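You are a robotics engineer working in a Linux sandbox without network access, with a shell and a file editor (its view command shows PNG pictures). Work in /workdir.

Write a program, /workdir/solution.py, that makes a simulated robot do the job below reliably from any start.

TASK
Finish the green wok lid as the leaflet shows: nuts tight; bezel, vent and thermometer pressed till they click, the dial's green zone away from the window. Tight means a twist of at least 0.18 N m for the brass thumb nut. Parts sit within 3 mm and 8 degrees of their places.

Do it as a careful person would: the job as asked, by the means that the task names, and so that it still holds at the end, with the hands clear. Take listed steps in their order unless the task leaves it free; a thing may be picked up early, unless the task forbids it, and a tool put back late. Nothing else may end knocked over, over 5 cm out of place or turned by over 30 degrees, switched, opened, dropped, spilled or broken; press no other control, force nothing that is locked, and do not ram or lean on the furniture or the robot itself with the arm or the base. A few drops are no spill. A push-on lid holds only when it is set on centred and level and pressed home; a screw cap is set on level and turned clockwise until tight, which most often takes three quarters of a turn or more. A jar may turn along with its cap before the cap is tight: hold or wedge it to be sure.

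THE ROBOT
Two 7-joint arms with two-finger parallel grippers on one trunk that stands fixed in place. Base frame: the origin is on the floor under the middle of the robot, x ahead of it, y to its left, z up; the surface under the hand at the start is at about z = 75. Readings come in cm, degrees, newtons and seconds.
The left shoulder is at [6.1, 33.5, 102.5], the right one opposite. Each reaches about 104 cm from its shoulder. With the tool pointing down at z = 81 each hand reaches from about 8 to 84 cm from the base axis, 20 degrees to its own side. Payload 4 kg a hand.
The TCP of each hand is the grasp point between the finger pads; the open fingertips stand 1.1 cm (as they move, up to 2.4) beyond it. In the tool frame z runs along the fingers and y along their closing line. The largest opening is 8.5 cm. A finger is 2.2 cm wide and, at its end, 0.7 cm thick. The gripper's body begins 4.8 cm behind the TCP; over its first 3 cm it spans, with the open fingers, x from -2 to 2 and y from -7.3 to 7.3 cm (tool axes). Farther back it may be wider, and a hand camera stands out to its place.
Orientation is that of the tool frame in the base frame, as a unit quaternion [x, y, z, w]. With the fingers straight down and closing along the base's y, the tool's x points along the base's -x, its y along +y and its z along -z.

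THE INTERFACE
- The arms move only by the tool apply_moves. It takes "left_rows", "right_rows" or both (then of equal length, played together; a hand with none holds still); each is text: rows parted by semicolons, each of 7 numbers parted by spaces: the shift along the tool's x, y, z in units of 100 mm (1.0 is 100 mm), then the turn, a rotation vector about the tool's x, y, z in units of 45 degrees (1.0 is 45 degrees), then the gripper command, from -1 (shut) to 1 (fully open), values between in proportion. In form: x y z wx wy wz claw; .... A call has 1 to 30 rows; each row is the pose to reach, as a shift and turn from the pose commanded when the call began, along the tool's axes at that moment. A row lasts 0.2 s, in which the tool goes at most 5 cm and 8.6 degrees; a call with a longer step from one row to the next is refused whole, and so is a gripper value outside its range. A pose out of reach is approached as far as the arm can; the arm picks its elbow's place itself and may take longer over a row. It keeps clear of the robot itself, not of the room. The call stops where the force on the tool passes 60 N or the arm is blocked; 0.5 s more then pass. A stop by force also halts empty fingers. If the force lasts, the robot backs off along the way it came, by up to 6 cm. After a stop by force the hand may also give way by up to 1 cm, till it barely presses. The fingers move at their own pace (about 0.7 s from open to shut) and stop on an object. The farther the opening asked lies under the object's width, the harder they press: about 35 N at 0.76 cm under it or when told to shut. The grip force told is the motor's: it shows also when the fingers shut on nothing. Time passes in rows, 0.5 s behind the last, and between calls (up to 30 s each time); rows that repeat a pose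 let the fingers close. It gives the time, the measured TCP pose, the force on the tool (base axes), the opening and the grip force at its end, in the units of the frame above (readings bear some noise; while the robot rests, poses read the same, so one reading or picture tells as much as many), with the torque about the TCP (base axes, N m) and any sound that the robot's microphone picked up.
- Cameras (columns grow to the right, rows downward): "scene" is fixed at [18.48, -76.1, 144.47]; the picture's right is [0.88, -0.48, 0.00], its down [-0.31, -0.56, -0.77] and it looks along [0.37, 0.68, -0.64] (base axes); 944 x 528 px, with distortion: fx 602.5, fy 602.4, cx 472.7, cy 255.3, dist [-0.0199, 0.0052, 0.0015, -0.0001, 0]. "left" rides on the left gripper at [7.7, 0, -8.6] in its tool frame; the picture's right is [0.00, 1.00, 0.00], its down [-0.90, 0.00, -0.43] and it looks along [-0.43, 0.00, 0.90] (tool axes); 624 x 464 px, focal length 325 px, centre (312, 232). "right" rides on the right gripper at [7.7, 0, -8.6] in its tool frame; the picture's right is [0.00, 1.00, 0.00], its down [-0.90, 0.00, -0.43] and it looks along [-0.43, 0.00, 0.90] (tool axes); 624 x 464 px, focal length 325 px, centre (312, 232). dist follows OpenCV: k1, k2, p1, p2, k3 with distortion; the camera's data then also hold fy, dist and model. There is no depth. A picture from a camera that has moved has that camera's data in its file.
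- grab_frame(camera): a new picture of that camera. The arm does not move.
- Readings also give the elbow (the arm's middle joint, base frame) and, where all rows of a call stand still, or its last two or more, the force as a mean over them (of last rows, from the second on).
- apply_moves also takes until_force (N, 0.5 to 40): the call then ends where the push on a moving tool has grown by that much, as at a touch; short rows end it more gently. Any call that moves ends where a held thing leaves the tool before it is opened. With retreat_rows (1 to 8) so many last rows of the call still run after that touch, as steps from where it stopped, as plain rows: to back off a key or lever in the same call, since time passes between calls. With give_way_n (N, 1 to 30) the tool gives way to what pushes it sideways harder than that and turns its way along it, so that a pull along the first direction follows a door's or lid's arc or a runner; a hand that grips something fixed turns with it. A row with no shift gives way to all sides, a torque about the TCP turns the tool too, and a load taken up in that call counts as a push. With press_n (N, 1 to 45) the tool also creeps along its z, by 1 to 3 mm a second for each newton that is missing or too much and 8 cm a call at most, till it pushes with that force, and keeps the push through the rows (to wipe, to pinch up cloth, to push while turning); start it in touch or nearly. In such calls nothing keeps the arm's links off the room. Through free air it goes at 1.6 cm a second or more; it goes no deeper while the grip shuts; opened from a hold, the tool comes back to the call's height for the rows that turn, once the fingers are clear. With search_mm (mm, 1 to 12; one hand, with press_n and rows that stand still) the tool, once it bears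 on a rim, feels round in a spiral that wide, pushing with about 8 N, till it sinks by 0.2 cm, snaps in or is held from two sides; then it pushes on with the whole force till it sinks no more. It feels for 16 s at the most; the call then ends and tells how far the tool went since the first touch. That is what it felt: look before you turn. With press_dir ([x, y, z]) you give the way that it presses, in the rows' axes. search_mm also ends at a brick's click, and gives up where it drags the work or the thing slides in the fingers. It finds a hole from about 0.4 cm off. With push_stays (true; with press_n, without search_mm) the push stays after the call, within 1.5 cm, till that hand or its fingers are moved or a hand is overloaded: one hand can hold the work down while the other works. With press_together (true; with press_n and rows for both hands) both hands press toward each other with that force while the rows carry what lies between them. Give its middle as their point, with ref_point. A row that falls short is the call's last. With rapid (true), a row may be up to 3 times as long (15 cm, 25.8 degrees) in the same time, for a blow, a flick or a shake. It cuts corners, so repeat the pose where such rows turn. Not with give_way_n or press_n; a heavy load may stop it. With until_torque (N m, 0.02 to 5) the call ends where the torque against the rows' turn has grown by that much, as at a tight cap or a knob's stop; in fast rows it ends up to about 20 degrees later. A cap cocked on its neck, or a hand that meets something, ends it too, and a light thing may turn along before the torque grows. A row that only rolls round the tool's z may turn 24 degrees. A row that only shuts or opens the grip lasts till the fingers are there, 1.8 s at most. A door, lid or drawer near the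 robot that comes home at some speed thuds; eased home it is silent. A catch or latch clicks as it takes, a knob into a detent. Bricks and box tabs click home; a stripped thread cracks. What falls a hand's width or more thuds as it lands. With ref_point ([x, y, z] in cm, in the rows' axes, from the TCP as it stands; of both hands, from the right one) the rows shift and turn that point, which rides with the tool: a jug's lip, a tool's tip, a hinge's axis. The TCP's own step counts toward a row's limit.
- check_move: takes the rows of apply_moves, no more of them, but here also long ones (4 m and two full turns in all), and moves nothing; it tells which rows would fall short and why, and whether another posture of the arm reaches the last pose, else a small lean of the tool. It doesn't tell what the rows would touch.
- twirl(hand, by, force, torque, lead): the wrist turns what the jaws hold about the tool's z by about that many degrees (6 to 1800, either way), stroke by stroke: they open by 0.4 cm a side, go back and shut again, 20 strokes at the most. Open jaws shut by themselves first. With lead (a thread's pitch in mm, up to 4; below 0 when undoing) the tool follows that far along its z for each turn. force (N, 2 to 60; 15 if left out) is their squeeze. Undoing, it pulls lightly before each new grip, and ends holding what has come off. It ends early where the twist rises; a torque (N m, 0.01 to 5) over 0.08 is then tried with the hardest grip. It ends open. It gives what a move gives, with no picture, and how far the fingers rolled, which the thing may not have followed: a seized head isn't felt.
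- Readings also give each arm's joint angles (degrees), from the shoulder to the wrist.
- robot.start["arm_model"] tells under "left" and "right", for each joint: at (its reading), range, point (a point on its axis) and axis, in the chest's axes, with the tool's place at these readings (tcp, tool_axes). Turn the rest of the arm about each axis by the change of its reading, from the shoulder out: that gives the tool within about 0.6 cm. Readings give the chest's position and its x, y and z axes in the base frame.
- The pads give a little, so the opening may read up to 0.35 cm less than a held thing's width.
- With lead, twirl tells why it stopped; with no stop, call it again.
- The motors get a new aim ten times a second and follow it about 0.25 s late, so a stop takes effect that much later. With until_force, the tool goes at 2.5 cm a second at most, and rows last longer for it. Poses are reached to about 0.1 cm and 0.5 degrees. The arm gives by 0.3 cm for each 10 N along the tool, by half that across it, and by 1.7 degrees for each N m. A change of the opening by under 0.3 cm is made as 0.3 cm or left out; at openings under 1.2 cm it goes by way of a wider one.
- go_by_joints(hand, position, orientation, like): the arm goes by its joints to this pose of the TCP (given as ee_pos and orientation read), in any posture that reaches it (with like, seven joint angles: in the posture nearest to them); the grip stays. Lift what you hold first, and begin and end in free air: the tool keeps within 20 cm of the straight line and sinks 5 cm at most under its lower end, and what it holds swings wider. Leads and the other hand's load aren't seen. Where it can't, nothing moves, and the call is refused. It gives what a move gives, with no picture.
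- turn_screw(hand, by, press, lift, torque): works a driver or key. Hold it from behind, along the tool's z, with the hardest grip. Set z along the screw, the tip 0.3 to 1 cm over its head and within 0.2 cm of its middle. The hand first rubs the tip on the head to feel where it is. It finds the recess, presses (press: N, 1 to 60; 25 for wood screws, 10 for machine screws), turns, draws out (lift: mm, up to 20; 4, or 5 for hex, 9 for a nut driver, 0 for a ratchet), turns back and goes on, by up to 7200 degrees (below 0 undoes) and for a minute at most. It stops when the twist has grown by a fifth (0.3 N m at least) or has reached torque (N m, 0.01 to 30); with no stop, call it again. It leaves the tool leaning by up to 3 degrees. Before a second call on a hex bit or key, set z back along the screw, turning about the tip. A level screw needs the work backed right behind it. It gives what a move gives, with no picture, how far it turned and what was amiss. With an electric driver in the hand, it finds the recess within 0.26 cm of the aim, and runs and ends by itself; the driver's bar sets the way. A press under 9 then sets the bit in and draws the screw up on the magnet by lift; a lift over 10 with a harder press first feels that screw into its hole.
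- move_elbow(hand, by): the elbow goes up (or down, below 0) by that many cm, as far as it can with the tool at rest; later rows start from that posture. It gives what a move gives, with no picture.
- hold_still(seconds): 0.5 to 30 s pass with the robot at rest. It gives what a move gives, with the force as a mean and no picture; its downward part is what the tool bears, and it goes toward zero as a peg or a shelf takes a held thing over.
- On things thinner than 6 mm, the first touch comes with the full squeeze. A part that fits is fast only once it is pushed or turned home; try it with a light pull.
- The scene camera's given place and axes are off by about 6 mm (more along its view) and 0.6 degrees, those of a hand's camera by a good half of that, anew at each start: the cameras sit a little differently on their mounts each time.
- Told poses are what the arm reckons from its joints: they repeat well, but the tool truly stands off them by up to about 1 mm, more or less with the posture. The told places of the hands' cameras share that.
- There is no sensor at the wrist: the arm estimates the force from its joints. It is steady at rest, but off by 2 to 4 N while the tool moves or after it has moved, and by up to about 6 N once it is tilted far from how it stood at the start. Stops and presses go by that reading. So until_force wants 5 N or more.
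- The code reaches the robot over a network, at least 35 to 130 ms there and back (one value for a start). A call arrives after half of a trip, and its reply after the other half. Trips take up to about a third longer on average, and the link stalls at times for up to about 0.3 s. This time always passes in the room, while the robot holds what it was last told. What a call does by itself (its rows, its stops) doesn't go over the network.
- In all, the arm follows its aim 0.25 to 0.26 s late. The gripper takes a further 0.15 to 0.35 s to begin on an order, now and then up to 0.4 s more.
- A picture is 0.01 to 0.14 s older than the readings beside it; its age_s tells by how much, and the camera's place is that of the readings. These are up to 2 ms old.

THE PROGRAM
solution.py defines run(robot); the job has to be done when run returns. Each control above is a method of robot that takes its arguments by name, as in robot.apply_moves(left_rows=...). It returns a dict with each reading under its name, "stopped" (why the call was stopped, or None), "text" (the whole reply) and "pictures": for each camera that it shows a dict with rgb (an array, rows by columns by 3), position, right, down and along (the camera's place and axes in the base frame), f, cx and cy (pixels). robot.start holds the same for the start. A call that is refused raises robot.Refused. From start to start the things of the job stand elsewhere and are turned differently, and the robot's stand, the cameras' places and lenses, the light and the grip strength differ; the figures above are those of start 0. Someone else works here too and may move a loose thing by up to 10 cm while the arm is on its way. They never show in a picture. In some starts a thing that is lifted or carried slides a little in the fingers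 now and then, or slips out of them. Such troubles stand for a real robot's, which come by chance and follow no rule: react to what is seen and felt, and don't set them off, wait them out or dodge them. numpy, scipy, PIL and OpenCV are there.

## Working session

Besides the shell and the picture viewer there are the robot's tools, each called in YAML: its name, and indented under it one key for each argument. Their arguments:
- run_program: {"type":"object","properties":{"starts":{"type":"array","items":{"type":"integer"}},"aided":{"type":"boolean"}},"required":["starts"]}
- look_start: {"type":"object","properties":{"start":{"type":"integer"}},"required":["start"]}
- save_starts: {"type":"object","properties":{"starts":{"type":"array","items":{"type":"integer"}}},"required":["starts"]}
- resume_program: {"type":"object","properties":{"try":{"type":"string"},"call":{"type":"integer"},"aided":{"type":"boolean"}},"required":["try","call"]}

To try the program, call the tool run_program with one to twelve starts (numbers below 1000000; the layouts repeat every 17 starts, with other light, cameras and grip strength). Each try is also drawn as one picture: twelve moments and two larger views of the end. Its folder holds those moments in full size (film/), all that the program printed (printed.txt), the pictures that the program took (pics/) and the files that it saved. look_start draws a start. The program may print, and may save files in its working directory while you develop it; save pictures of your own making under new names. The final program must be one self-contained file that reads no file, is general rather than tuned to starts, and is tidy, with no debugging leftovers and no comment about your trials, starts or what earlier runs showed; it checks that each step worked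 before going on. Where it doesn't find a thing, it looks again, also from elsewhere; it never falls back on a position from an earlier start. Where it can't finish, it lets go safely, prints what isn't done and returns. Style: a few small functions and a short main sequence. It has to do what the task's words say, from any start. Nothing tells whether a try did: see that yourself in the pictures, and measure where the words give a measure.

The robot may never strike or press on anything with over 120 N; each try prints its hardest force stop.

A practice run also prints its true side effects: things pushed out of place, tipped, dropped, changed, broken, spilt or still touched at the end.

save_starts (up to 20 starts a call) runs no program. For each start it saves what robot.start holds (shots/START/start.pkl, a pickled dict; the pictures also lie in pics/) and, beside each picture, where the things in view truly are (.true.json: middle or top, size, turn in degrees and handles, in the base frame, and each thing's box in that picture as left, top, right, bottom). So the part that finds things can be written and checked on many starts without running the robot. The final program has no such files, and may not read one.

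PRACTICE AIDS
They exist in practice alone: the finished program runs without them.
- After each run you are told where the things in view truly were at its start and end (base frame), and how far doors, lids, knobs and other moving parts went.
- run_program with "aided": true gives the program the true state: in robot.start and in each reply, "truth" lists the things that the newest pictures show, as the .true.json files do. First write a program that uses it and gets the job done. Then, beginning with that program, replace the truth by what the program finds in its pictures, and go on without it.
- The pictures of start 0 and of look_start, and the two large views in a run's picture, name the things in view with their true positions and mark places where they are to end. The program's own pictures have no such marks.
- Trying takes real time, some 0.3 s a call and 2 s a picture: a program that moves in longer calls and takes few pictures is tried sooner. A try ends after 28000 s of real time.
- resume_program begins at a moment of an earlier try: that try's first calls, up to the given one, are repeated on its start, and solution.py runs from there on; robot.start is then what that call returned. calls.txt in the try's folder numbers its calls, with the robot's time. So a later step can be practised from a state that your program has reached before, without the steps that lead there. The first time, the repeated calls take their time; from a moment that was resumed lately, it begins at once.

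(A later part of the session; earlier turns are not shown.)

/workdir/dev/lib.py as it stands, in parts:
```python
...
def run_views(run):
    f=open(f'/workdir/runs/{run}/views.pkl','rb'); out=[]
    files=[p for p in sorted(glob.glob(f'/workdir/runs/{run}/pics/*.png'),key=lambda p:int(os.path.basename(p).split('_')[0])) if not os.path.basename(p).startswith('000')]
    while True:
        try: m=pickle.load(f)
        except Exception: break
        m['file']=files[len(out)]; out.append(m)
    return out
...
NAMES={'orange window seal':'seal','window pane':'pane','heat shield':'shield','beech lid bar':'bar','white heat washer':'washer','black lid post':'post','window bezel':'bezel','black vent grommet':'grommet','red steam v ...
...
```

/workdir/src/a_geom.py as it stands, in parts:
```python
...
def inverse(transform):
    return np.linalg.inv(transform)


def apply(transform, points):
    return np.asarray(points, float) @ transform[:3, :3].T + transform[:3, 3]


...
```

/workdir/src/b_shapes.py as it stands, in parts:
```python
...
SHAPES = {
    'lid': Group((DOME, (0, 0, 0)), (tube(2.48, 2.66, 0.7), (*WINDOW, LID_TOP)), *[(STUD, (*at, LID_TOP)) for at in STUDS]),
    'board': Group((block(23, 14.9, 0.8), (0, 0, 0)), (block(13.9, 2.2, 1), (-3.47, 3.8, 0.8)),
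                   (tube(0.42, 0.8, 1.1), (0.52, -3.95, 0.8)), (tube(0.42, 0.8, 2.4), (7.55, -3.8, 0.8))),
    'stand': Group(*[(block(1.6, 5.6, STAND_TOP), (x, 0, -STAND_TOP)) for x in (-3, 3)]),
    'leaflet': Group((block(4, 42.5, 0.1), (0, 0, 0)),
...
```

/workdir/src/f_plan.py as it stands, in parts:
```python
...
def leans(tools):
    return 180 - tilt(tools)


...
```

run_program:
  starts: [0,1,3,4,6,7,8,9,12,13,14,16]
  aided: true

```text
start 0: the program ran to its end; ended at 680 s after 281 calls; force stops 0; side effects: none; picture: runs/011_start0/film.png
truly, at the start (base frame, cm): green wok lid middle [67.8, -6.0, 80.5], turned -88.0 degrees; orange window seal middle [57.8, 23.8, 77.0], turned -87.0 degrees; window pane middle [65.9, 23.3, 77.0], turned -90.0 degrees; heat shield middle [75.8, -31.5, 76.3], turned -90.0 degrees; beech lid bar middle [62.8, -36.2, 75.8], turned 125.0 degrees; white heat washer middle [52.8, -27.4, 75.4], turned 1.0 degrees; black lid post middle [42.7, -25.4, 76.4], turned 10.0 degrees; white heat washer middle [49.8, -3.5, 75.4], turned -142.0 degrees; black lid post middle [47.7, -43.6, 76.4], turned 78.0 degrees; window bezel middle [63.9, 33.5, 75.6], turned 136.0 degrees; black vent grommet middle [86.7, 28.9, 75.7], turned 127.0 degrees; red steam valve middle [60.6, 7.8, 76.0], turned 119.0 degrees; lid thermometer middle [45.1, 8.2, 76.8], turned -43.0 degrees; brass thumb nut middle [53.6, -39.9, 75.7], turned 85.0 degrees; brass thumb nut middle [70.3, -24.7, 75.7], turned 132.0 degrees
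truly, at the end (base frame, cm): green wok lid middle [67.8, -6.0, 80.5], turned -88.0 degrees; window pane middle [62.2, -6.3, 80.2], turned -118.0 degrees; beech lid bar middle [62.8, -36.2, 75.8], turned 125.0 degrees; white heat washer middle [52.8, -27.4, 75.4], turned 1.0 degrees; black lid post middle [42.7, -25.4, 76.4], turned 10.0 degrees; white heat washer middle [49.8, -3.5, 75.4], turned -142.0 degrees; black lid post middle [47.7, -43.6, 76.4], turned 78.0 degrees; window bezel middle [62.2, -6.2, 80.2], turned 108.0 degrees; black vent grommet middle [73.4, -1.8, 79.8], turned 109.0 degrees; red steam valve middle [60.6, 7.8, 76.0], turned 119.0 degrees; lid thermometer middle [73.5, -9.4, 78.9], turned -88.0 degrees; brass thumb nut middle [53.6, -39.9, 75.7], turned 85.0 degrees; eye nut middle [56.3, 51.2, 77.0], turned -90.0 degrees; eye nut middle [56.3, 58.0, 77.0], turned -90.0 degrees; eye nut middle [56.3, 44.4, 77.0], turned -90.0 degrees; black grip end middle [63.3, 51.2, 76.5], turned -90.0 degrees
bezel: the bezel has left the fingers
grommet: the hand does not get at the grommet
grommet: the hand does not get at the grommet
grommet: the hand does not get at the grommet
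grommet: the hand does not get at the grommet
grommet: the hand does not get at the grommet
grommet: the hand does not get at the grommet
grommet: the hand does not get at the grommet
Not done: grommet, valve, washer, washer, shield, post, post, bar, nut, nut

start 1: the program ran to its end; ended at 918 s after 383 calls; force stops 0; side effects: none; picture: runs/011_start1/film.png
truly, at the start (base frame, cm): green wok lid middle [60.4, -10.0, 80.5], turned -89.0 degrees; orange window seal middle [53.4, 17.9, 77.0], turned -91.0 degrees; window pane middle [60.2, 18.4, 77.0], turned -96.0 degrees; heat shield middle [70.8, -36.5, 76.3], turned -90.0 degrees; beech lid bar middle [61.7, -33.9, 75.8], turned -81.0 degrees; white heat washer middle [86.3, -39.9, 75.4], turned 138.0 degrees; black lid post middle [46.1, -42.8, 76.4], turned -68.0 degrees; white heat washer middle [41.4, -24.1, 75.4], turned 15.0 degrees; black lid post middle [55.1, -42.7, 76.4], turned -56.0 degrees; window bezel middle [85.2, 13.5, 75.6], turned -19.0 degrees; black vent grommet middle [51.8, 11.4, 76.5], turned -84.0 degrees; red steam valve middle [66.9, 14.8, 76.8], turned 87.0 degrees; lid thermometer middle [41.9, 24.3, 76.8], turned -144.0 degrees; brass thumb nut middle [51.1, -31.0, 75.7], turned 172.0 degrees; brass thumb nut middle [71.9, -47.9, 75.7], turned 104.0 degrees; eye nut middle [51.3, 39.4, 77.0], turned -90.0 degrees
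truly, at the end (base frame, cm): green wok lid middle [60.2, -9.9, 80.5], turned -89.0 degrees; window pane middle [54.6, -10.0, 80.2], turned -116.0 degrees; heat shield middle [60.2, -9.9, 80.4], turned -89.0 degrees; white heat washer middle [60.1, -4.6, 79.9], turned 40.0 degrees; window bezel middle [54.6, -10.0, 80.2], turned -56.0 degrees; eye nut middle [51.3, 53.0, 77.0], turned -90.0 degrees; eye nut middle [51.3, 46.2, 77.0], turned -90.0 degrees; beech grip end middle [58.3, 53.0, 76.5], turned -90.0 degrees; eye nut middle [51.3, 39.4, 77.0], turned -90.0 degrees; black grip end middle [58.3, 46.2, 76.5], turned -90.0 degrees; black long grip middle [65.8, 53.0, 78.1], turned -90.0 degrees; green grip end middle [58.3, 39.4, 76.5], turned -90.0 degrees; beech long grip middle [65.8, 46.2, 78.1], turned -90.0 degrees; green long grip middle [65.8, 39.4, 78.1], turned -90.0 degrees
nut: the nut is not on its place
nut: the nut cannot be taken
nut: the fingers did not get the nut
nut: the nut cannot be taken
nut: the nut cannot be taken
Not done: nut

start 3: the program ran to its end; ended at 644 s after 252 calls; force stops 0; side effects: none; picture: runs/011_start3/film.png
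truly, at the start (base frame, cm): green wok lid middle [69.6, -7.7, 80.5], turned -89.0 degrees; orange window seal middle [63.1, 23.3, 77.0], turned -90.0 degrees; window pane middle [70.9, 23.3, 77.0], turned -90.0 degrees; heat shield middle [80.8, -31.5, 76.3], turned -90.0 degrees; beech lid bar middle [75.2, -35.0, 75.8], turned -83.0 degrees; white heat washer middle [50.5, -2.1, 75.4], turned -153.0 degrees; black lid post middle [49.5, -17.5, 76.4], turned -24.0 degrees; white heat washer middle [62.4, -36.6, 75.4], turned -2.0 degrees; black lid post middle [48.6, -25.4, 76.4], turned -51.0 degrees; window bezel middle [61.4, 31.6, 75.6], turned -110.0 degrees; black vent grommet middle [79.3, 31.1, 75.7], turned 37.0 degrees; red steam valve middle [72.8, 15.9, 76.8], turned -76.0 degrees; lid thermometer middle [43.3, 3.4, 76.8], turned -150.0 degrees; brass thumb nut middle [63.4, -49.4, 75.7], turned 170.0 degrees; brass thumb nut middle [69.1, -29.5, 75.7], turned 28.0 degrees; eye nut middle [61.3, 44.4, 77.0], turned -90.0 degrees
truly, at the end (base frame, cm): green wok lid middle [69.6, -7.7, 80.5], turned -89.0 degrees; window pane middle [64.0, -7.9, 80.2], turned -119.0 degrees; heat shield middle [80.8, -31.5, 76.3], turned -90.0 degrees; beech lid bar middle [75.2, -35.0, 75.8], turned -83.0 degrees; white heat washer middle [50.5, -2.1, 75.4], turned -153.0 degrees; black lid post middle [49.5, -17.5, 76.4], turned -24.0 degrees; white heat washer middle [62.4, -36.6, 75.4], turned -2.0 degrees; black lid post middle [48.6, -25.4, 76.4], turned -51.0 degrees; window bezel middle [64.0, -7.8, 80.2], turned -129.0 degrees; black vent grommet middle [79.3, 31.1, 75.7], turned 37.0 degrees; red steam valve middle [72.8, 15.9, 76.8], turned -76.0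 degrees; lid thermometer middle [75.2, -11.3, 79.4], turned -91.0 degrees; brass thumb nut middle [63.4, -49.4, 75.7], turned 170.0 degrees; brass thumb nut middle [69.1, -29.5, 75.7], turned 28.0 degrees; eye nut middle [61.3, 51.2, 77.0], turned -90.0 degrees; eye nut middle [61.3, 58.0, 77.0], turned -90.0 degrees
seal: the seal is not to be seen
thermometer: the hand does not get at the thermometer
thermometer: the hand does not get at the thermometer
thermometer: the hand does not get at the thermometer
thermometer: the hand does not get at the thermometer
thermometer: the hand does not get at the thermometer
thermometer: the hand does not get at the thermometer
thermometer: the hand does not get at the thermometer
Not done: thermometer, grommet, valve, washer, washer, shield, post, post, bar, nut, nut

start 4: the program ran to its end; ended at 616 s after 242 calls; force stops 0; side effects: none; picture: runs/011_start4/film.png
truly, at the start (base frame, cm): green wok lid middle [66.2, 1.5, 80.5], turned -84.0 degrees; orange window seal middle [58.8, 28.6, 77.0], turned -92.0 degrees; window pane middle [66.1, 28.4, 77.0], turned -96.0 degrees; heat shield middle [75.8, -26.5, 76.3], turned -90.0 degrees; beech lid bar middle [73.2, -39.2, 75.8], turned 156.0 degrees; white heat washer middle [67.5, -17.3, 75.4], turned 138.0 degrees; black lid post middle [43.5, -5.8, 76.4], turned -14.0 degrees; white heat washer middle [51.4, -20.8, 75.4], turned -126.0 degrees; black lid post middle [60.2, -22.2, 76.4], turned 50.0 degrees; window bezel middle [76.4, 24.6, 76.4], turned -94.0 degrees; black vent grommet middle [65.7, 36.4, 75.7], turned 120.0 degrees; red steam valve middle [58.0, 34.0, 76.0], turned -85.0 degrees; lid thermometer middle [83.1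, 33.0, 76.8], turned -65.0 degrees; brass thumb nut middle [51.1, -41.4, 75.7], turned 142.0 degrees; brass thumb nut middle [53.9, -34.6, 75.7], turned 37.0 degrees; eye nut middle [56.3, 49.4, 77.0], turned -90.0 degrees
truly, at the end (base frame, cm): green wok lid middle [66.2, 1.4, 80.5], turned -84.0 degrees; window pane middle [60.7, 0.8, 80.2], turned -100.0 degrees; heat shield middle [75.8, -26.5, 76.3], turned -90.0 degrees; beech lid bar middle [73.2, -39.2, 75.8], turned 156.0 degrees; white heat washer middle [67.5, -17.3, 75.4], turned 138.0 degrees; black lid post middle [43.5, -5.8, 76.4], turned -14.0 degrees; white heat washer middle [51.4, -20.8, 75.4], turned -126.0 degrees; black lid post middle [60.2, -22.2, 76.4], turned 50.0 degrees; window bezel middle [60.6, 0.8, 80.2], turned -114.0 degrees; red steam valve middle [58.0, 34.0, 76.0], turned -85.0 degrees; lid thermometer middle [72.1, -1.6, 79.6], turned -83.0 degrees; brass thumb nut middle [51.1, -41.4, 75.7], turned 142.0 degrees; brass thumb nut middle [53.9, -34.6, 75.7], turned 37.0 degrees
thermometer: the hand does not get at the thermometer
thermometer: the hand does not get at the thermometer
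thermometer: the hand does not get at the thermometer
thermometer: the hand does not get at the thermometer
thermometer: the hand does not get at the thermometer
thermometer: the hand does not get at the thermometer
thermometer: the hand does not get at the thermometer
Not done: thermometer, grommet, valve, washer, washer, shield, post, post, bar, nut, nut

start 6: the program ran to its end; ended at 933 s after 305 calls; force stops 0; side effects: none; picture: runs/011_start6/film.png
truly, at the start (base frame, cm): green wok lid middle [50.7, 1.8, 80.5], turned -174.0 degrees; orange window seal middle [58.1, 33.3, 77.0], turned -90.0 degrees; window pane middle [66.3, 32.7, 77.0], turned -89.0 degrees; heat shield middle [75.8, -21.5, 76.3], turned -90.0 degrees; beech lid bar middle [78.0, -34.3, 75.8], turned 167.0 degrees; white heat washer middle [53.0, -23.0, 75.4], turned -7.0 degrees; black lid post middle [76.9, 14.0, 76.4], turned -155.0 degrees; white heat washer middle [84.4, -24.5, 75.4], turned -151.0 degrees; black lid post middle [75.8, -11.1, 76.4], turned 153.0 degrees; window bezel middle [75.1, 30.3, 76.4], turned 1.0 degrees; black vent grommet middle [64.8, 43.4, 75.7], turned -125.0 degrees; red steam valve middle [77.5, 3.8, 76.0], turned -55.0 degrees; lid thermometer middle [74.6, 42.3, 76.8], turned -13.0 degrees; brass thumb nut middle [68.1, -19.8, 75.7], turned -71.0 degrees; brass thumb nut middle [60.1, -19.6, 75.7], turned -34.0 degrees; eye nut middle [56.3, 54.4, 77.0], turned -90.0 degrees
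truly, at the end (base frame, cm): green wok lid middle [50.7, 2.0, 80.5], turned -174.0 degrees; window pane middle [50.2, 7.5, 80.2], turned -94.0 degrees; heat shield middle [50.7, 2.0, 80.4], turned 6.0 degrees; beech lid bar middle [50.7, 2.0, 84.2], turned -174.0 degrees; white heat washer middle [55.9, 2.5, 79.9], turned 17.0 degrees; black lid post middle [45.6, 1.4, 82.0], turned -178.0 degrees; white heat washer middle [45.5, 1.5, 79.9], turned -84.0 degrees; black lid post middle [55.8, 2.5, 82.0], turned 172.0 degrees; window bezel middle [50.1, 7.5, 80.2], turned -23.0 degrees; black vent grommet middle [55.3, -3.4, 79.6], turned -169.0 degrees; red steam valve middle [55.3, -3.4, 80.6], turned -80.0 degrees; lid thermometer middle [47.7, -4.0, 78.9], turned -174.0 degrees; brass thumb nut middle [55.9, 2.5, 85.6], turned 167.0 degrees; brass thumb nut middle [45.5, 1.4, 85.6], turned -35.0 degrees; eye nut middle [56.3, 54.4, 77.0], turned -90.0 degrees; eye nut middle [56.3, 61.2, 77.0], turned -90.0 degrees

start 7: the program ran to its end; ended at 1193 s after 451 calls; force stops 0; side effects: none; picture: runs/011_start7/film.png
truly, at the start (base frame, cm): green wok lid middle [49.2, 0.8, 80.5], turned 92.0 degrees; orange window seal middle [58.1, 33.3, 77.0], turned -90.0 degrees; window pane middle [65.2, 33.1, 77.0], turned -96.0 degrees; heat shield middle [75.3, -21.5, 76.3], turned -91.0 degrees; beech lid bar middle [68.1, -19.6, 75.8], turned -93.0 degrees; white heat washer middle [54.9, -23.9, 75.4], turned -50.0 degrees; black lid post middle [58.6, -34.4, 76.4], turned 71.0 degrees; white heat washer middle [82.6, -26.4, 75.4], turned 77.0 degrees; black lid post middle [76.0, 3.0, 76.4], turned -25.0 degrees; window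 bezel middle [77.7, 29.7, 76.2], turned 145.0 degrees; black vent grommet middle [61.8, 41.1, 75.7], turned 67.0 degrees; red steam valve middle [77.2, 19.8, 76.0], turned 32.0 degrees; lid thermometer middle [68.7, 8.7, 76.8], turned -66.0 degrees; brass thumb nut middle [62.9, -23.4, 75.7], turned 74.0 degrees; brass thumb nut middle [66.5, -1.9, 75.7], turned 78.0 degrees
truly, at the end (base frame, cm): green wok lid middle [49.2, 1.0, 80.5], turned 91.0 degrees; window pane middle [54.8, 1.0, 80.2], turned -95.0 degrees; heat shield middle [49.2, 1.0, 80.4], turned -89.0 degrees; beech lid bar middle [49.2, 1.0, 84.2], turned -90.0 degrees; black lid post middle [49.3, -4.2, 82.0], turned 127.0 degrees; black lid post middle [49.1, 6.2, 82.0], turned -34.0 degrees; window bezel middle [54.8, 1.0, 80.2], turned 94.0 degrees; black vent grommet middle [43.4, -3.1, 79.7], turned 9.0 degrees; red steam valve middle [43.4, -3.1, 80.6], turned -6.0 degrees; lid thermometer middle [43.6, 4.5, 78.9], turned 90.0 degrees; brass thumb nut middle [49.1, 6.2, 85.6], turned 62.0 degrees; eye nut middle [56.3, 54.4, 77.0], turned -90.0 degrees; green grip end middle [63.3, 54.4, 76.5], turned -90.0 degrees; black grip end middle [63.3, 61.2, 76.5], turned -90.0 degrees; green long grip middle [70.8, 54.4, 78.1], turned -90.0 degrees; beech long grip middle [70.8, 61.2, 78.1], turned -90.0 degrees
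pane: the pane has left the fingers
shield: the fingers did not get the shield
shield: the lid is not made out
shield: the lid is not made out
post: the post has left the fingers
post: the lid is not made out

start 8: the program ran to its end; ended at 1153 s after 375 calls; force stops 0; side effects: none; picture: runs/011_start8/film.png
truly, at the start (base frame, cm): green wok lid middle [60.3, -11.0, 80.5], turned -90.0 degrees; orange window seal middle [53.8, 18.1, 77.0], turned -96.0 degrees; window pane middle [60.9, 17.9, 77.0], turned -85.0 degrees; heat shield middle [70.8, -36.5, 76.3], turned -90.0 degrees; beech lid bar middle [59.2, -50.5, 75.8], turned 16.0 degrees; white heat washer middle [58.8, -37.6, 75.4], turned -40.0 degrees; black lid post middle [65.0, -36.3, 76.4], turned 94.0 degrees; white heat washer middle [75.6, -30.0, 75.4], turned 166.0 degrees; black lid post middle [36.5, -37.1, 76.4], turned 157.0 degrees; window bezel middle [65.7, 30.1, 75.6], turned -94.0 degrees; black vent grommet middle [66.8, 17.9, 76.5], turned 108.0 degrees; red steam valve middle [52.8, 5.7, 76.0], turned -26.0 degrees; lid thermometer middle [85.0, 15.3, 76.8], turned -128.0 degrees; brass thumb nut middle [37.8, -14.2, 75.7], turned 40.0 degrees; brass thumb nut middle [46.4, -40.4, 75.7], turned -45.0 degrees; eye nut middle [51.3, 39.4, 77.0], turned -90.0 degrees
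truly, at the end (base frame, cm): green wok lid middle [60.6, -10.6, 80.5], turned -89.0 degrees; window pane middle [55.2, -10.8, 80.2], turned -114.0 degrees; heat shield middle [60.6, -10.7, 80.4], turned -89.0 degrees; beech lid bar middle [60.6, -10.6, 84.2], turned 90.0 degrees; black lid post middle [60.5, -5.5, 82.0], turned 129.0 degrees; black lid post middle [60.8, -15.8, 82.0], turned 177.0 degrees; window bezel middle [55.0, -10.7, 80.2], turned -150.0 degrees; red steam valve middle [66.4, -6.5, 80.6], turned -43.0 degrees; brass thumb nut middle [60.5, -5.4, 85.6], turned 37.0 degrees; brass thumb nut middle [60.7, -15.8, 85.6], turned 90.0 degrees; eye nut middle [51.3, 53.0, 77.0], turned -90.0 degrees; eye nut middle [51.3, 46.2, 77.0], turned -90.0 degrees; beech grip end middle [58.3, 53.0, 76.5], turned -90.0 degrees; eye nut middle [51.3, 39.4, 77.0], turned -90.0 degrees; black grip end middle [58.3, 46.2, 76.5], turned -90.0 degrees; green grip end middle [58.3, 39.4, 76.5], turned -90.0 degrees
bezel: the bezel has left the fingers
nut: the lid is not where it was
nut: the fingers did not get the nut

start 9: the program ran to its end; ended at 491 s after 242 calls; force stops 0; side effects: none; picture: runs/011_start9/film.png
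truly, at the start (base frame, cm): green wok lid middle [62.3, -6.2, 80.5], turned -94.0 degrees; orange window seal middle [53.1, 23.3, 77.0], turned -90.0 degrees; window pane middle [60.9, 23.3, 77.0], turned -90.0 degrees; heat shield middle [70.8, -31.5, 76.3], turned -90.0 degrees; beech lid bar middle [63.8, -30.5, 75.8], turned -106.0 degrees; white heat washer middle [54.4, -42.1, 75.4], turned 39.0 degrees; black lid post middle [41.5, -1.8, 76.4], turned -133.0 degrees; white heat washer middle [52.8, -26.4, 75.4], turned -10.0 degrees; black lid post middle [36.6, -13.1, 76.4], turned 112.0 degrees; window bezel middle [74.3, 22.9, 76.1], turned -69.0 degrees; black vent grommet middle [45.5, 12.3, 75.7], turned -155.0 degrees; red steam valve middle [55.6, 29.7, 76.0], turned 135.0 degrees; lid thermometer middle [73.9, 13.7, 76.8], turned -57.0 degrees; brass thumb nut middle [47.2, -28.2, 75.7], turned 57.0 degrees; brass thumb nut middle [59.3, -43.8, 75.7], turned -72.0 degrees; eye nut middle [51.3, 44.4, 77.0], turned -90.0 degrees
truly, at the end (base frame, cm): green wok lid middle [62.5, -6.3, 80.5], turned -94.0 degrees; window pane middle [57.0, -6.0, 80.2], turned -114.0 degrees; beech lid bar middle [63.8, -30.5, 75.8], turned -106.0 degrees; white heat washer middle [62.9, -1.1, 79.9], turned 76.0 degrees; black lid post middle [41.5, -1.8, 76.4], turned -133.0 degrees; white heat washer middle [64.8, -11.5, 79.9], turned -174.0 degrees; black lid post middle [36.6, -13.1, 76.4], turned 112.0 degrees; window bezel middle [57.0, -5.9, 80.2], turned -97.0 degrees; red steam valve middle [68.6, -2.8, 80.6], turned 90.0 degrees; lid thermometer middle [67.9, -10.4, 78.9], turned -95.0 degrees; brass thumb nut middle [47.2, -28.2, 75.7], turned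 57.0 degrees; brass thumb nut middle [59.3, -43.8, 75.7], turned -72.0 degrees; eye nut middle [51.3, 51.2, 77.0], turned -90.0 degrees; eye nut middle [51.3, 58.0, 77.0], turned -90.0 degrees; eye nut middle [51.3, 44.4, 77.0], turned -90.0 degrees; black grip end middle [58.3, 51.2, 76.5], turned -90.0 degrees
washer: the washer is not on its place
washer: the washer is not where it seemed to be
washer: the washer is not where it seemed to be
washer: the washer is not to be seen
Not done: washer, shield, post, post, bar, nut, nut

start 12: the program ran to its end; ended at 1084 s after 365 calls; force stops 0; side effects: none; picture: runs/011_start12/film.png
truly, at the start (base frame, cm): green wok lid middle [64.2, 5.0, 80.5], turned -2.0 degrees; orange window seal middle [58.1, 33.3, 77.0], turned -90.0 degrees; window pane middle [65.8, 33.4, 77.0], turned -85.0 degrees; heat shield middle [75.8, -21.5, 76.3], turned -90.0 degrees; beech lid bar middle [65.5, -18.0, 75.8], turned -99.0 degrees; white heat washer middle [57.1, -25.8, 75.4], turned -80.0 degrees; black lid post middle [53.6, -37.5, 76.4], turned 125.0 degrees; white heat washer middle [86.4, -18.1, 75.4], turned 159.0 degrees; black lid post middle [51.3, -31.6, 76.4], turned -86.0 degrees; window bezel middle [52.6, 43.4, 75.6], turned 17.0 degrees; black vent grommet middle [50.2, 28.6, 75.7], turned 104.0 degrees; red steam valve middle [68.1, 42.2, 76.0], turned 98.0 degrees; lid thermometer middle [62.2, 26.2, 77.6], turned 144.0 degrees; brass thumb nut middle [57.6, -14.8, 75.7], turned 165.0 degrees; brass thumb nut middle [73.5, -34.4, 75.7], turned -170.0 degrees; eye nut middle [56.3, 54.4, 77.0], turned -90.0 degrees
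truly, at the end (base frame, cm): green wok lid middle [64.4, 5.8, 80.5], turned -1.0 degrees; window pane middle [64.3, 0.3, 80.2], turned -116.0 degrees; heat shield middle [64.3, 5.8, 80.4], turned 179.0 degrees; beech lid bar middle [64.3, 5.7, 84.2], turned 179.0 degrees; black lid post middle [59.2, 5.9, 82.0], turned 163.0 degrees; black lid post middle [69.6, 5.6, 82.0], turned -3.0 degrees; window bezel middle [64.3, 0.2, 80.2], turned -21.0 degrees; black vent grommet middle [60.5, 11.7, 79.7], turned 82.0 degrees; red steam valve middle [60.5, 11.7, 80.6], turned 65.0 degrees; lid thermometer middle [68.1, 11.3, 78.9], turned -1.0 degrees; brass thumb nut middle [59.2, 5.9, 85.6], turned 159.0 degrees; brass thumb nut middle [69.6, 5.7, 85.6], turned -145.0 degrees; eye nut middle [56.3, 54.4, 77.0], turned -90.0 degrees; eye nut middle [56.3, 61.2, 77.0], turned -90.0 degrees; green grip end middle [63.3, 54.4, 76.5], turned -90.0 degrees; green long grip middle [70.8, 54.4, 78.1], turned -90.0 degrees
grommet: the grommet is not where it was
washer: the lid is not where it was

start 13: the program ran to its end; ended at 909 s after 294 calls; force stops 0; side effects: none; picture: runs/011_start13/film.png
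truly, at the start (base frame, cm): green wok lid middle [60.3, -6.0, 80.5], turned -90.0 degrees; orange window seal middle [53.1, 23.3, 77.0], turned -90.0 degrees; window pane middle [60.9, 23.3, 77.0], turned -90.0 degrees; heat shield middle [70.8, -31.5, 76.3], turned -90.0 degrees; beech lid bar middle [62.0, -34.9, 75.8], turned -107.0 degrees; white heat washer middle [52.2, -33.3, 75.4], turned -151.0 degrees; black lid post middle [38.8, -4.1, 76.4], turned -93.0 degrees; white heat washer middle [76.7, -24.1, 75.4], turned 136.0 degrees; black lid post middle [54.1, -45.6, 76.4], turned 175.0 degrees; window bezel middle [46.9, 14.7, 76.1], turned -103.0 degrees; black vent grommet middle [58.7, 10.5, 76.1], turned 174.0 degrees; red steam valve middle [58.4, 17.8, 76.8], turned -136.0 degrees; lid thermometer middle [38.2, 14.6, 76.8], turned -64.0 degrees; brass thumb nut middle [41.7, -23.5, 75.7], turned 179.0 degrees; brass thumb nut middle [55.1, -26.5, 75.7], turned -124.0 degrees; eye nut middle [51.3, 44.4, 77.0], turned -90.0 degrees
truly, at the end (base frame, cm): green wok lid middle [60.2, -6.3, 80.5], turned -89.0 degrees; window pane middle [54.7, -6.4, 80.2], turned -109.0 degrees; heat shield middle [60.2, -6.2, 80.4], turned 91.0 degrees; beech lid bar middle [60.3, -6.3, 84.2], turned -89.0 degrees; black lid post middle [60.1, -1.1, 82.0], turned -78.0 degrees; black lid post middle [60.3, -11.5, 82.0], turned -159.0 degrees; window bezel middle [54.6, -6.4, 80.2], turned -131.0 degrees; black vent grommet middle [65.9, -2.2, 79.6], turned 99.0 degrees; red steam valve middle [65.9, -2.2, 80.6], turned -145.0 degrees; lid thermometer middle [65.9, -9.8, 79.0], turned -90.0 degrees; brass thumb nut middle [60.3, -11.5, 85.6], turned 66.0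 degrees; brass thumb nut middle [60.1, -1.1, 85.6], turned 45.0 degrees; eye nut middle [51.3, 51.2, 77.0], turned -90.0 degrees; eye nut middle [51.3, 44.4, 77.0], turned -90.0 degrees; black grip end middle [58.3, 51.2, 76.5], turned -90.0 degrees; beech grip end middle [58.3, 58.0, 76.5], turned -90.0 degrees

start 14: the program ran to its end; ended at 1132 s after 366 calls; force stops 0; side effects: none; picture: runs/011_start14/film.png
truly, at the start (base frame, cm): green wok lid middle [65.3, -6.0, 80.5], turned -90.0 degrees; orange window seal middle [58.1, 23.3, 77.0], turned -90.0 degrees; window pane middle [65.9, 23.3, 77.0], turned -90.0 degrees; heat shield middle [75.8, -31.5, 76.3], turned -90.0 degrees; beech lid bar middle [64.8, -36.1, 75.8], turned -78.0 degrees; white heat washer middle [52.2, -27.8, 75.4], turned 70.0 degrees; black lid post middle [57.4, -28.2, 76.4], turned -88.0 degrees; white heat washer middle [44.6, -41.7, 75.4], turned 112.0 degrees; black lid post middle [46.9, -12.7, 76.4], turned 74.0 degrees; window bezel middle [73.6, 27.5, 76.3], turned -165.0 degrees; black vent grommet middle [70.6, 12.5, 76.5], turned -92.0 degrees; red steam valve middle [48.2, 2.1, 76.0], turned -55.0 degrees; lid thermometer middle [47.0, 28.9, 76.8], turned -122.0 degrees; brass thumb nut middle [85.0, -38.7, 75.7], turned 75.0 degrees; brass thumb nut middle [54.3, -36.4, 75.7], turned 166.0 degrees; eye nut middle [56.3, 44.4, 77.0], turned -90.0 degrees
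truly, at the end (base frame, cm): green wok lid middle [65.3, -6.2, 80.5], turned -90.0 degrees; window pane middle [59.8, -6.1, 80.2], turned -92.0 degrees; heat shield middle [65.4, -6.2, 80.4], turned -90.0 degrees; beech lid bar middle [65.4, -6.2, 84.2], turned -90.0 degrees; black lid post middle [65.3, -11.4, 82.0], turned -81.0 degrees; black lid post middle [65.4, -1.0, 82.0], turned 90.0 degrees; window bezel middle [59.7, -6.2, 80.2], turned 151.0 degrees; black vent grommet middle [71.1, -2.2, 79.7], turned -18.0 degrees; red steam valve middle [71.1, -2.2, 80.6], turned -64.0 degrees; lid thermometer middle [70.9, -9.8, 78.9], turned -90.0 degrees; brass thumb nut middle [65.3, -11.4, 85.6], turned 96.0 degrees; brass thumb nut middle [65.3, -1.0, 85.6], turned 11.0 degrees; eye nut middle [56.3, 51.2, 77.0], turned -90.0 degrees; eye nut middle [56.3, 58.0, 77.0], turned -90.0 degrees; eye nut middle [56.3, 44.4, 77.0], turned -90.0 degrees; black grip end middle [63.3, 51.2, 76.5], turned -90.0 degrees
pane: the pane has left the fingers
valve: the hand does not get at the valve
nut: the nut is not where it was

start 16: the program ran to its end; ended at 918 s after 297 calls; force stops 0; side effects: none; picture: runs/011_start16/film.png
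truly, at the start (base frame, cm): green wok lid middle [60.6, -1.3, 80.5], turned -95.0 degrees; orange window seal middle [53.1, 28.3, 77.0], turned -90.0 degrees; window pane middle [60.6, 28.9, 77.0], turned -94.0 degrees; heat shield middle [70.8, -26.5, 76.3], turned -90.0 degrees; beech lid bar middle [62.1, -26.5, 75.8], turned -81.0 degrees; white heat washer middle [37.1, -25.5, 75.4], turned -112.0 degrees; black lid post middle [49.8, -37.6, 76.4], turned 127.0 degrees; white heat washer middle [53.0, -25.0, 75.4], turned -142.0 degrees; black lid post middle [61.9, -40.9, 76.4], turned -89.0 degrees; window bezel middle [40.8, 31.1, 75.6], turned 15.0 degrees; black vent grommet middle [58.3, 19.0, 76.5], turned 142.0 degrees; red steam valve middle [60.5, 37.1, 76.0], turned -180.0 degrees; lid thermometer middle [83.6, 18.7, 76.8], turned -114.0 degrees; brass thumb nut middle [75.9, -22.1, 75.7], turned -131.0 degrees; brass thumb nut middle [40.3, -2.8, 75.7], turned 119.0 degrees; eye nut middle [51.3, 49.4, 77.0], turned -90.0 degrees
truly, at the end (base frame, cm): green wok lid middle [61.1, -1.7, 80.5], turned -96.0 degrees; window pane middle [55.5, -1.2, 80.2], turned -119.0 degrees; heat shield middle [61.1, -1.7, 80.4], turned -96.0 degrees; beech lid bar middle [61.0, -1.7, 84.2], turned -96.0 degrees; black lid post middle [60.5, -6.9, 82.0], turned 163.0 degrees; black lid post middle [61.6, 3.5, 82.0], turned -45.0 degrees; window bezel middle [55.5, -1.1, 80.2], turned -9.0 degrees; black vent grommet middle [67.2, 1.7, 79.7], turned 126.0 degrees; red steam valve middle [67.2, 1.7, 80.6], turned 146.0 degrees; lid thermometer middle [66.3, -5.8, 79.0], turned -96.0 degrees; brass thumb nut middle [60.5, -6.8, 85.6], turned -92.0 degrees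; brass thumb nut middle [61.6, 3.5, 85.6], turned 118.0 degrees; eye nut middle [51.3, 56.2, 77.0], turned -90.0 degrees; black grip end middle [58.3, 56.2, 76.5], turned -90.0 degrees; green grip end middle [58.3, 49.4, 76.5], turned -90.0 degrees; beech long grip middle [65.8, 56.2, 78.1], turned -90.0 degrees
```

```bash
cd /workdir
cat > lgx <<'EOF'
#!/bin/bash
# lgx run pattern before after [width]: log round the first match, compact
n=$(grep -n -m${6:-1} -E "$2" runs/$1/log.txt | tail -1 | cut -d: -f1); ./lg $1 $((n-$3>0?n-$3:1)) $((n+$4)) ${5:-170} | sed -E 's/ Tz [-0-9.]+//; s/stopped in row [0-9]+ TOUCH.*/TOUCH/'
EOF
chmod +x lgx; for s in 3 4; do echo "--- $s"; ./lgx 011_start$s "SETBACK thermometer" 14 0; done; echo --- 0; ./lgx 011_start0 "SETBACK grommet" 10 0; echo --- 14;  ./lgx 011_start14 "SETBACK valve" 10 0; grep -h "after push" -B1 runs/011_*/log.txt | grep -v "^--" | sed -E 's/.*(left|right)_rows=([0-9]+).*F (\[[^]]*\]).*(w[0-9./]+).*\| *(stopped in row [0-9]+)?.*/\2 \3 \4 \5/' | paste - - | cut -c1-120
```

```text
--- 3
 #112 t245 right=6 [ 74.82 -11.27 85.91] F [ 0. 0. -1.] w3.96/21 | 
 #113 look right v37
held thermometer met 0.78 best 0 0.78 moved [ 0.02 0. -0.01] [-0.03 0.05 -0.1 ] w 3.96
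lid met 0.69 [69.59 -7.61 74.98] ax[-0.01 -0.13] h-89.6
 #114 t246 right=3 [ 74.88 -11.3 84.91] F [0. 0. 2.] w3.96/21 | 
 #115 t249 right=10 until_force=7 [ 74.99 -11.27 82.94] F [0. 0. 1.] w3.96/21 | TOUCH
after lower: left 0.81 lateral [0.13 0.06]
 #116 t255 right=29 until_force=26 [ 75.16 -11.21 81.89] F [-5. 0. 2.] w3.96/21 | TOUCH
after push: left -0.24 False
 #117 t256 right=1 [ 75.2 -11.17 81.84] F [-2. 1. 1.] w5.04/0 | 
 #118 t258 right=4 [ 75.14 -11.11 88.47] F [ 0. -2. -1.] w5.04/0 | 
 #119 look right v38
lid met 0.67 [69.51 -7.59 75.02] ax[ 0.14 -0.18] h-89.5
in place? met 0.82 colour 0.30 [ 0.02 -0.02 0.41] ax[-0.41 0.43] h-1.6 10 [0.82 0.82 0.81 0.79 0.32 0.23 0.16 0.14]
SETBACK thermometer the hand does not get at the thermometer
--- 4
 #90 t172 left=6 [71.69 -1.32 85.98] F [1. 0. 0.] w3.96/37 | 
 #91 look left v28
held thermometer met 0.79 best 0 0.78 moved [ 0.02 0.01 -0. ] [-0.1 0.2 -0.03] w 3.96
lid met 0.74 [66.14 1.54 75.04] ax[ 0.08 -0.03] h-84.2
 #92 t173 left=3 [71.72 -1.38 85.01] F [ 0. -0. 0.] w3.96/36 | 
 #93 t175 left=11 until_force=7 [71.69 -1.34 83.32] F [ 0. 1. -2.] w3.96/36 | TOUCH
after lower: left 1.17 lateral [0. 0.08]
 #94 t181 left=29 until_force=26 [71.92 -1.49 82.65] F [-2. 2. 2.] w3.96/37 | TOUCH
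after push: left 0.50 False
 #95 t182 left=1 [71.97 -1.51 82.61] F [ 1. 1. -0.] w5.00/0 | 
 #96 t184 left=4 [71.97 -1.49 89.26] F [-0. -0. -1.] w5.00/0 | 
 #97 look left v29
lid met 0.71 [66.14 1.49 74.98] ax[ 0. -0.11] h-84.3
in place? met 0.82 colour 0.24 [-0.04 0. 0.54] ax[-0.14 0.07] h1.2 10 [0.8 0.82 0.82 0.82 0.75 0.24 0.23 0.18]
SETBACK thermometer the hand does not get at the thermometer
--- 0
 #137 t279 left=3 [73.23 -1.73 83.29] F [-1. 1. -1.] w2.41/34 | 
 #138 t280 left=4 until_force=7 [73.21 -1.79 82.37] F [-1. 1. 2.] w2.41/34 | TOUCH
after lower: left 0.08 lateral [ 0.01 -0.04]
 #139 t286 left=27 until_force=26 [73.27 -1.76 82.11] F [-1. 1. 3.] w2.41/34 | TOUCH
after push: left -0.18 False
 #140 t287 left=1 [73.13 -1.71 82.02] F [-0. 1. 1.] w3.36/0 | 
 #141 t288 left=3 [73.09 -1.66 86.46] F [-0. 1. -1.] w3.39/0 | 
 #142 look left v43
lid met 0.78 [67.69 -5.99 74.94] ax[ 0.08 -0.1 ] h-87.8
in place? met 0.55 colour 0.87 [-0.01 -0.04 0.03] ax[-0.93 -0.41] h-0.0 4 [0.55 0.52 0.42 0.31]
SETBACK grommet the hand does not get at the grommet
--- 14
after search: left 0.47 lateral [-0.17 -0.03]
 #157 t352 right=2 until_force=7 [70.15 -2. 83.17] F [ 1. -3. 13.] w2.30/41 | 
after lower: left 0.43
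 #158 t356 right=29 until_force=26 [70.23 -2.08 82.91] F [-2. 0. 4.] w2.38/41 | TOUCH
after push: left 0.17 True
 #159 t358 right=1 [70.29 -2.07 82.83] F [2. 1. 2.] w3.39/0 | 
 #160 t359 right=3 [70.32 -2.11 87.84] F [ 1. -0. 2.] w3.39/0 | 
 #161 look right v49
lid met 0.75 [65.26 -6.1 75.03] ax[0.19 0.01] h-89.4
in place? met 0.91 colour 0.89 [0. 0.01 0.33] ax[0.04 0.79] h0.0 5 [0.87 0.91 0.89 0.75 0.42]
SETBACK valve the hand does not get at the valve
26 [-2.  1.  2.] w5.85/20 stopped in row 23	after push: left -0.21 False
29 [-3.  2.  2.] w3.95/28 stopped in row 29	after push: left -0.17 False
27 [-1.  1.  3.] w2.41/34 stopped in row 26	after push: left -0.18 False
27 [2. 2. 2.] w5.83/22 stopped in row 21	after push: left -0.23 False
29 [-1. -1.  1.] w3.96/21 stopped in row 27	after push: left -0.20 False
29 [-1.  0.  1.] w2.28/22 stopped in row 25	after push: left -0.21 False
28 [-1.  3.  5.] w2.35/26 stopped in row 21	after push: left 0.12 True
29 [-0.  0.  4.] w5.92/27 stopped in row 26	after push: left -0.25 False
29 [-2. -0.  3.] w3.96/32 stopped in row 25	after push: left 0.07 True
26 [-2.  0.  3.] w2.41/36 stopped in row 19	after push: left -0.22 True
25 [-0.  1.  3.] w2.37/29 stopped in row 19	after push: left -0.26 True
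26 [-1.  0.  4.] w5.92/31 stopped in row 19	after push: left -0.24 False
29 [ 0. -0.  1.] w3.92/32 stopped in row 26	after push: left -0.10 True
26 [0. 0. 1.] w2.29/29 stopped in row 22	after push: left -0.18 False
24 [1. 2. 1.] w2.37/31 stopped in row 22	after push: left -0.43 True
27 [-0.  2. -0.] w5.97/42 stopped in row 20	after push: left -0.12 True
29 [-0.  1.  2.] w3.98/36 stopped in row 26	after push: left -0.07 True
27 [-0. -0.  2.] w2.38/41 stopped in row 20	after push: left -0.09 True
29 [-2.  0.  4.] w2.38/41 stopped in row 20	after push: left 0.17 True
26 [-2. -1.  1.] w5.89/32 stopped in row 20	after push: left -0.24 True
29 [-1.  1.  1.] w3.94/34 stopped in row 27	after push: left 0.02 True
29 [-0. -1.  1.] w2.38/42 stopped in row 24	after push: left -0.24 True
29 [-2. -1.  4.] w2.38/34 stopped in row 21	after push: left 0.28 False
26 [0. 0. 2.] w5.92/24 stopped in row 23	after push: left -0.23 False
29 [-5.  0.  2.] w3.96/21 stopped in row 29	after push: left -0.24 False
26 [-0.  0.  2.] w5.88/35 stopped in row 22	after push: left -0.28 False
29 [-2.  2.  2.] w3.96/37 stopped in row 25	after push: left 0.50 False
27 [ 1. -0.  2.] w5.83/29 stopped in row 18	after push: left -0.07 False
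29 [1. 2. 2.] w3.96/29 stopped in row 22	after push: left 0.00 True
26 [1. 2. 1.] w2.40/29 stopped in row 19	after push: left -0.09 True
26 [-2.  0.  3.] w2.35/30 stopped in row 16	after push: left -0.14 True
26 [2. 2. 1.] w5.93/24 stopped in row 16	after push: left -0.03 False
29 [0. 2. 0.] w3.96/26 stopped in row 19	after push: left 0.02 True
27 [2. 2. 1.] w2.28/28 stopped in row 19	after push: left -0.27 True
25 [-2.  3.  1.] w2.35/27 stopped in row 15	after push: left -0.23 True
26 [-0. -0.  2.] w5.83/25 stopped in row 22	after push: left -0.19 False
29 [-3.  4. 24.] w3.96/30 	after push: left -0.31 True
24 [1. 0. 2.] w2.36/36 stopped in row 24	after push: left -0.42 False
29 [1. 0. 1.] w2.36/32 stopped in row 21	after push: left 0.28 False
26 [-2.  2.  4.] w5.97/29 stopped in row 19	after push: left -0.07 False
29 [-2.  1.  3.] w3.96/30 stopped in row 26	after push: left 0.01 True
26 [2. 0. 3.] w2.36/30 stopped in row 23	after push: left -0.18 True
24 [-3.  2.  3.] w2.36/30 stopped in row 20	after push: left -0.34 True
```

```bash
cd /workdir; grep -h "^felt" -B1 runs/011_*/log.txt | grep -v "^--" | sed -E 's/.*(until_force=[0-9.]+).*F (\[[^]]*\]).*(w[0-9./]+).*\| *(stopped in row [0-9]+)?/\1 \3 /; s/\((left|right) hand[^|]*got//g; s/stopped in row [0-9]+//; s/(left|right) joints.*\]//' | paste - - | cut -c1-100 | paste - - ; echo; ./lgx 011_start9 "SETBACK washer" 26 14 150
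```

```text
until_force=32 w3.81/1  	felt 0.08	until_force=32 w1.60/0  	felt 0.04
until_force=32 w3.64/0  	felt 0.03	until_force=32 w1.99/0  	felt 0.08
until_force=32 w0.84/0  	felt 0.11	until_force=10.67 w1.20/0  	felt 0.03
until_force=32 w5.00/0  	felt 0.06	until_force=10.67 w1.18/0  	felt 1.07
until_force=32 w3.74/0  	felt 0.07	until_force=32 w1.21/0  	felt -0.04
until_force=32 w3.60/0  	felt 0.07	until_force=10.67 w2.60/0  	felt 0.06
until_force=32 w3.64/1  	felt 0.09	until_force=32 w3.65/0  	felt 0.06
until_force=10.67 w1.25/0  	felt 4.20	until_force=14.0 w1.25/0  	felt 4.20
until_force=10.67 w2.59/0  	felt 0.01	until_force=32 w3.72/0  	felt 0.05
until_force=32 w3.56/0  	felt 0.07	until_force=32 w1.21/0  	felt 0.13
until_force=32 w1.24/0  	felt -0.14	until_force=32 w3.64/1  	felt 0.07

 #152 look right v44
sighted 1.47 [ 0.05 -0.07 -0. ] [ 52.72 -26.47 75.02] ax[-0. 0.] h0.0
 #153 t286 right=4 [ 52.73 -26.46 79.49] F [-0. -1. 2.] w3.60/0 | 
 #154 t288 right=7 until_force=7 [ 52.72 -26.44 77.48] F [-0. 0. 2.] w3.55/0 | 
 #155 t290 right=1 [ 52.71 -26.44 77.47] F [-0. 0. 2.] w2.36/21 | 
 #156 t291 right=3 [ 52.77 -26.41 81.52] F [-1. 0. -0.] w2.36/22 | 
 #157 look right v45
held washer met 0.46 best 0 0.46 moved [-0.1 -0.01 0.06] [-0.06 -0.18 -0. ] w 2.36
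route seat cost 0.6 drop 0.02 lean 0
 #158 t294 right=12 [ 62.23 -11.62 91.81] F [-0. -0. 1.] w2.36/22 | 
 #159 look right v46
held washer met 0.48 best 0 0.51 moved [-0.03 -0. 0.06] [ 0.02 0.89 -0. ] w 2.36
lid met 0.65 [62.49 -6.45 75.07] ax[0.36 0.05] h-94.3
 #160 t296 right=4 [ 62.25 -11.62 90. ] F [1. 0. 1.] w2.36/22 | 
 #161 look right v47
held washer met 0.46 best 9 0.52 moved [-0.36 -0. 0.42] [-0.12 -1.2 0. ] w 2.36
lid met 0.64 [62.47 -6.44 75.08] ax[0.28 0.07] h-94.3
 #162 t297 right=3 [ 62.57 -11.74 89.57] F [-0. 0. 0.] w2.36/22 | 
 #163 t298 right=3 [ 62.48 -11.65 89.44] F [ 0. -0. 0.] w2.36/22 | 
 #164 t300 right=24 until_force=7 [ 62.47 -11.67 88.42] F [-1. 1. 2.] w2.36/22 | TOUCH
after lower: left 5.84 lateral [-0.07 0. ]
 #165 t301 right=1 [ 62.46 -11.67 88.41] F [-0. 2. 2.] w3.55/0 | 
 #166 t302 right=2 [ 62.5 -11.62 92.21] F [1. 1. 2.] w3.55/0 | 
 #167 look right v48
lid met 0.65 [62.45 -6.45 75.04] ax[ 0.38 -0.01] h-94.4
in place? met 0.32 colour -0.12 [-0. -0.06 -0.07] ax[-0.09 10.53] h-0.0 216 [0.28 0.2 0.18 0.15 0.14 0.15 0.11 0.15]
SETBACK washer the washer is not on its place
 #168 t308 right=15 [ 43.66 -53.43 98.13] F [0. 1. 2.] w3.55/0 | 
 #169 t310 left=10 [ 44.97 25.92 101. ] F [-1. 1. 1.] w8.52/0 | 
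 #170 look left v49
 #171 t313 left=10 [ 44.9 -1.99 101.01] F [-1. 2. 1.] w8.52/0 | 
 #172 look left v50
 #173 t315 left=8 [ 63.05 -2.08 100.98] F [-1. 1. 0.] w8.52/0 | 
 #174 look left v51
 #175 t318 left=11 [ 63.02 26.02 100.92] F [ 1. 0. -0.] w8.52/0 | 
 #176 look left v52
 #177 t321 left=12 [43.98 53.57 98.08] F [-1. -2. 1.] w8.52/0 | 
 #178 t324 right=10 [ 45.01 -25.98 100.99] F [ 1. -1. 1.] w8.48/0 | 
 #179 look right v53
 #180 t326 right=10 [ 44.95 1.98 101. ] F [-1. -1. 0.] w8.48/0 | 
 #181 look right v54
```

```bash
cd /workdir; cat > /tmp/t3.py <<'EOF'
exec(open('dev/lib.py').read())
np.set_printoptions(precision=2)
def true_held(m):
    n,held=m['load']; c=apply(m['tool']@held,[0,0,SHAPES[n].height/2])
    T=[t for t in m['truth'] if NAMES.get(t['name'])==n]
    if not T: return None
    t=min(T,key=lambda t:np.linalg.norm(t['centre']-c)); return apply(inverse(m['tool']),t['centre']),t
if __name__=='__main__':
  for run in sorted(glob.glob('runs/011_*')):
    run=run[5:]; M=run_views(run); prev=None
    for i,m in enumerate(M):
        if not m['load']: prev=None; continue
        r=true_held(m)
        if r is None: continue
        n,held=m['load']; mine=apply(held,[0,0,SHAPES[n].height/2])
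        ref=prev if prev is not None else mine
        if np.abs(r[0]-ref).max()>.22: print(run,i,n,'first' if prev is None else 'later','true change',r[0]-ref,'true-mine(before fit)',r[0]-mine,'tilt',r[1]['tilt'],'lean %.0f'%leans(m['tool']))
        prev=r[0]
EOF
python3 /tmp/t3.py; grep -h "^held" runs/011_*/log.txt | grep -v "best 0 " | cut -c1-110
```

```text
011_start14 31 bezel first true change [ 0.14 -0.08 -0.24] true-mine(before fit) [ 0.14 -0.08 -0.24] tilt 15 lean 4
011_start7 33 bezel first true change [ 0.32  0.09 -0.12] true-mine(before fit) [ 0.32  0.09 -0.12] tilt 12 lean 11
011_start7 39 thermometer first true change [ 0.22 -0.14 -0.03] true-mine(before fit) [ 0.22 -0.14 -0.03] tilt 1 lean 0
011_start7 40 thermometer later true change [-0.16  0.28 -0.  ] true-mine(before fit) [ 0.05  0.14 -0.  ] tilt 1 lean 0
held valve met 0.58 best 13 0.65 moved [-0.19  0.01 -0.21] [  0.04 -16.44   0.01] w 2.35
held washer met 0.57 best 10 0.69 moved [-0.54  0.01  0.74] [ 0.06 -4.53 -0.04] w 2.29
held valve met 0.56 best 9 0.63 moved [-0.33 -0.    0.4 ] [-0.   -0.94 -0.  ] w 2.37
held washer met 0.44 best 9 0.51 moved [-0.42  0.    0.47] [ 0.01 -0.51 -0.  ] w 2.37
held valve met 0.55 best 1 0.66 moved [-0.32  0.   -0.11] [  0.01 -17.03   0.  ] w 2.3
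held valve met 0.44 best 9 0.57 moved [-0.3  -0.    0.44] [ 0.03 -0.43  0.  ] w 2.38
held seal met 0.44 best 9 0.66 moved [-0.14 -0.02  0.03] [ 1.1  -0.14 -0.  ] w 0.76
held seal met 0.46 best 2 0.56 moved [-0.05 -0.   -0.12] [-2.47  3.64 -0.25] w 0.84
held seal met 0.46 best 7 0.58 moved [-0.22 -0.02 -0.  ] [ 0.98 -2.33 -0.11] w 0.76
held pane met 0.39 best 9 0.45 moved [-0.19 -0.01  0.2 ] [-0.   -0.17 -0.  ] w 4.61
held thermometer met 0.64 best 3 0.73 moved [ 0.09 -0.01  0.28] [ 1.47  2.48 -3.47] w 3.92
held valve met 0.52 best 9 0.59 moved [-0.33 -0.01  0.36] [-0.03 -1.32 -0.  ] w 2.36
held washer met 0.46 best 9 0.52 moved [-0.36 -0.    0.42] [-0.12 -1.2   0.  ] w 2.36
```

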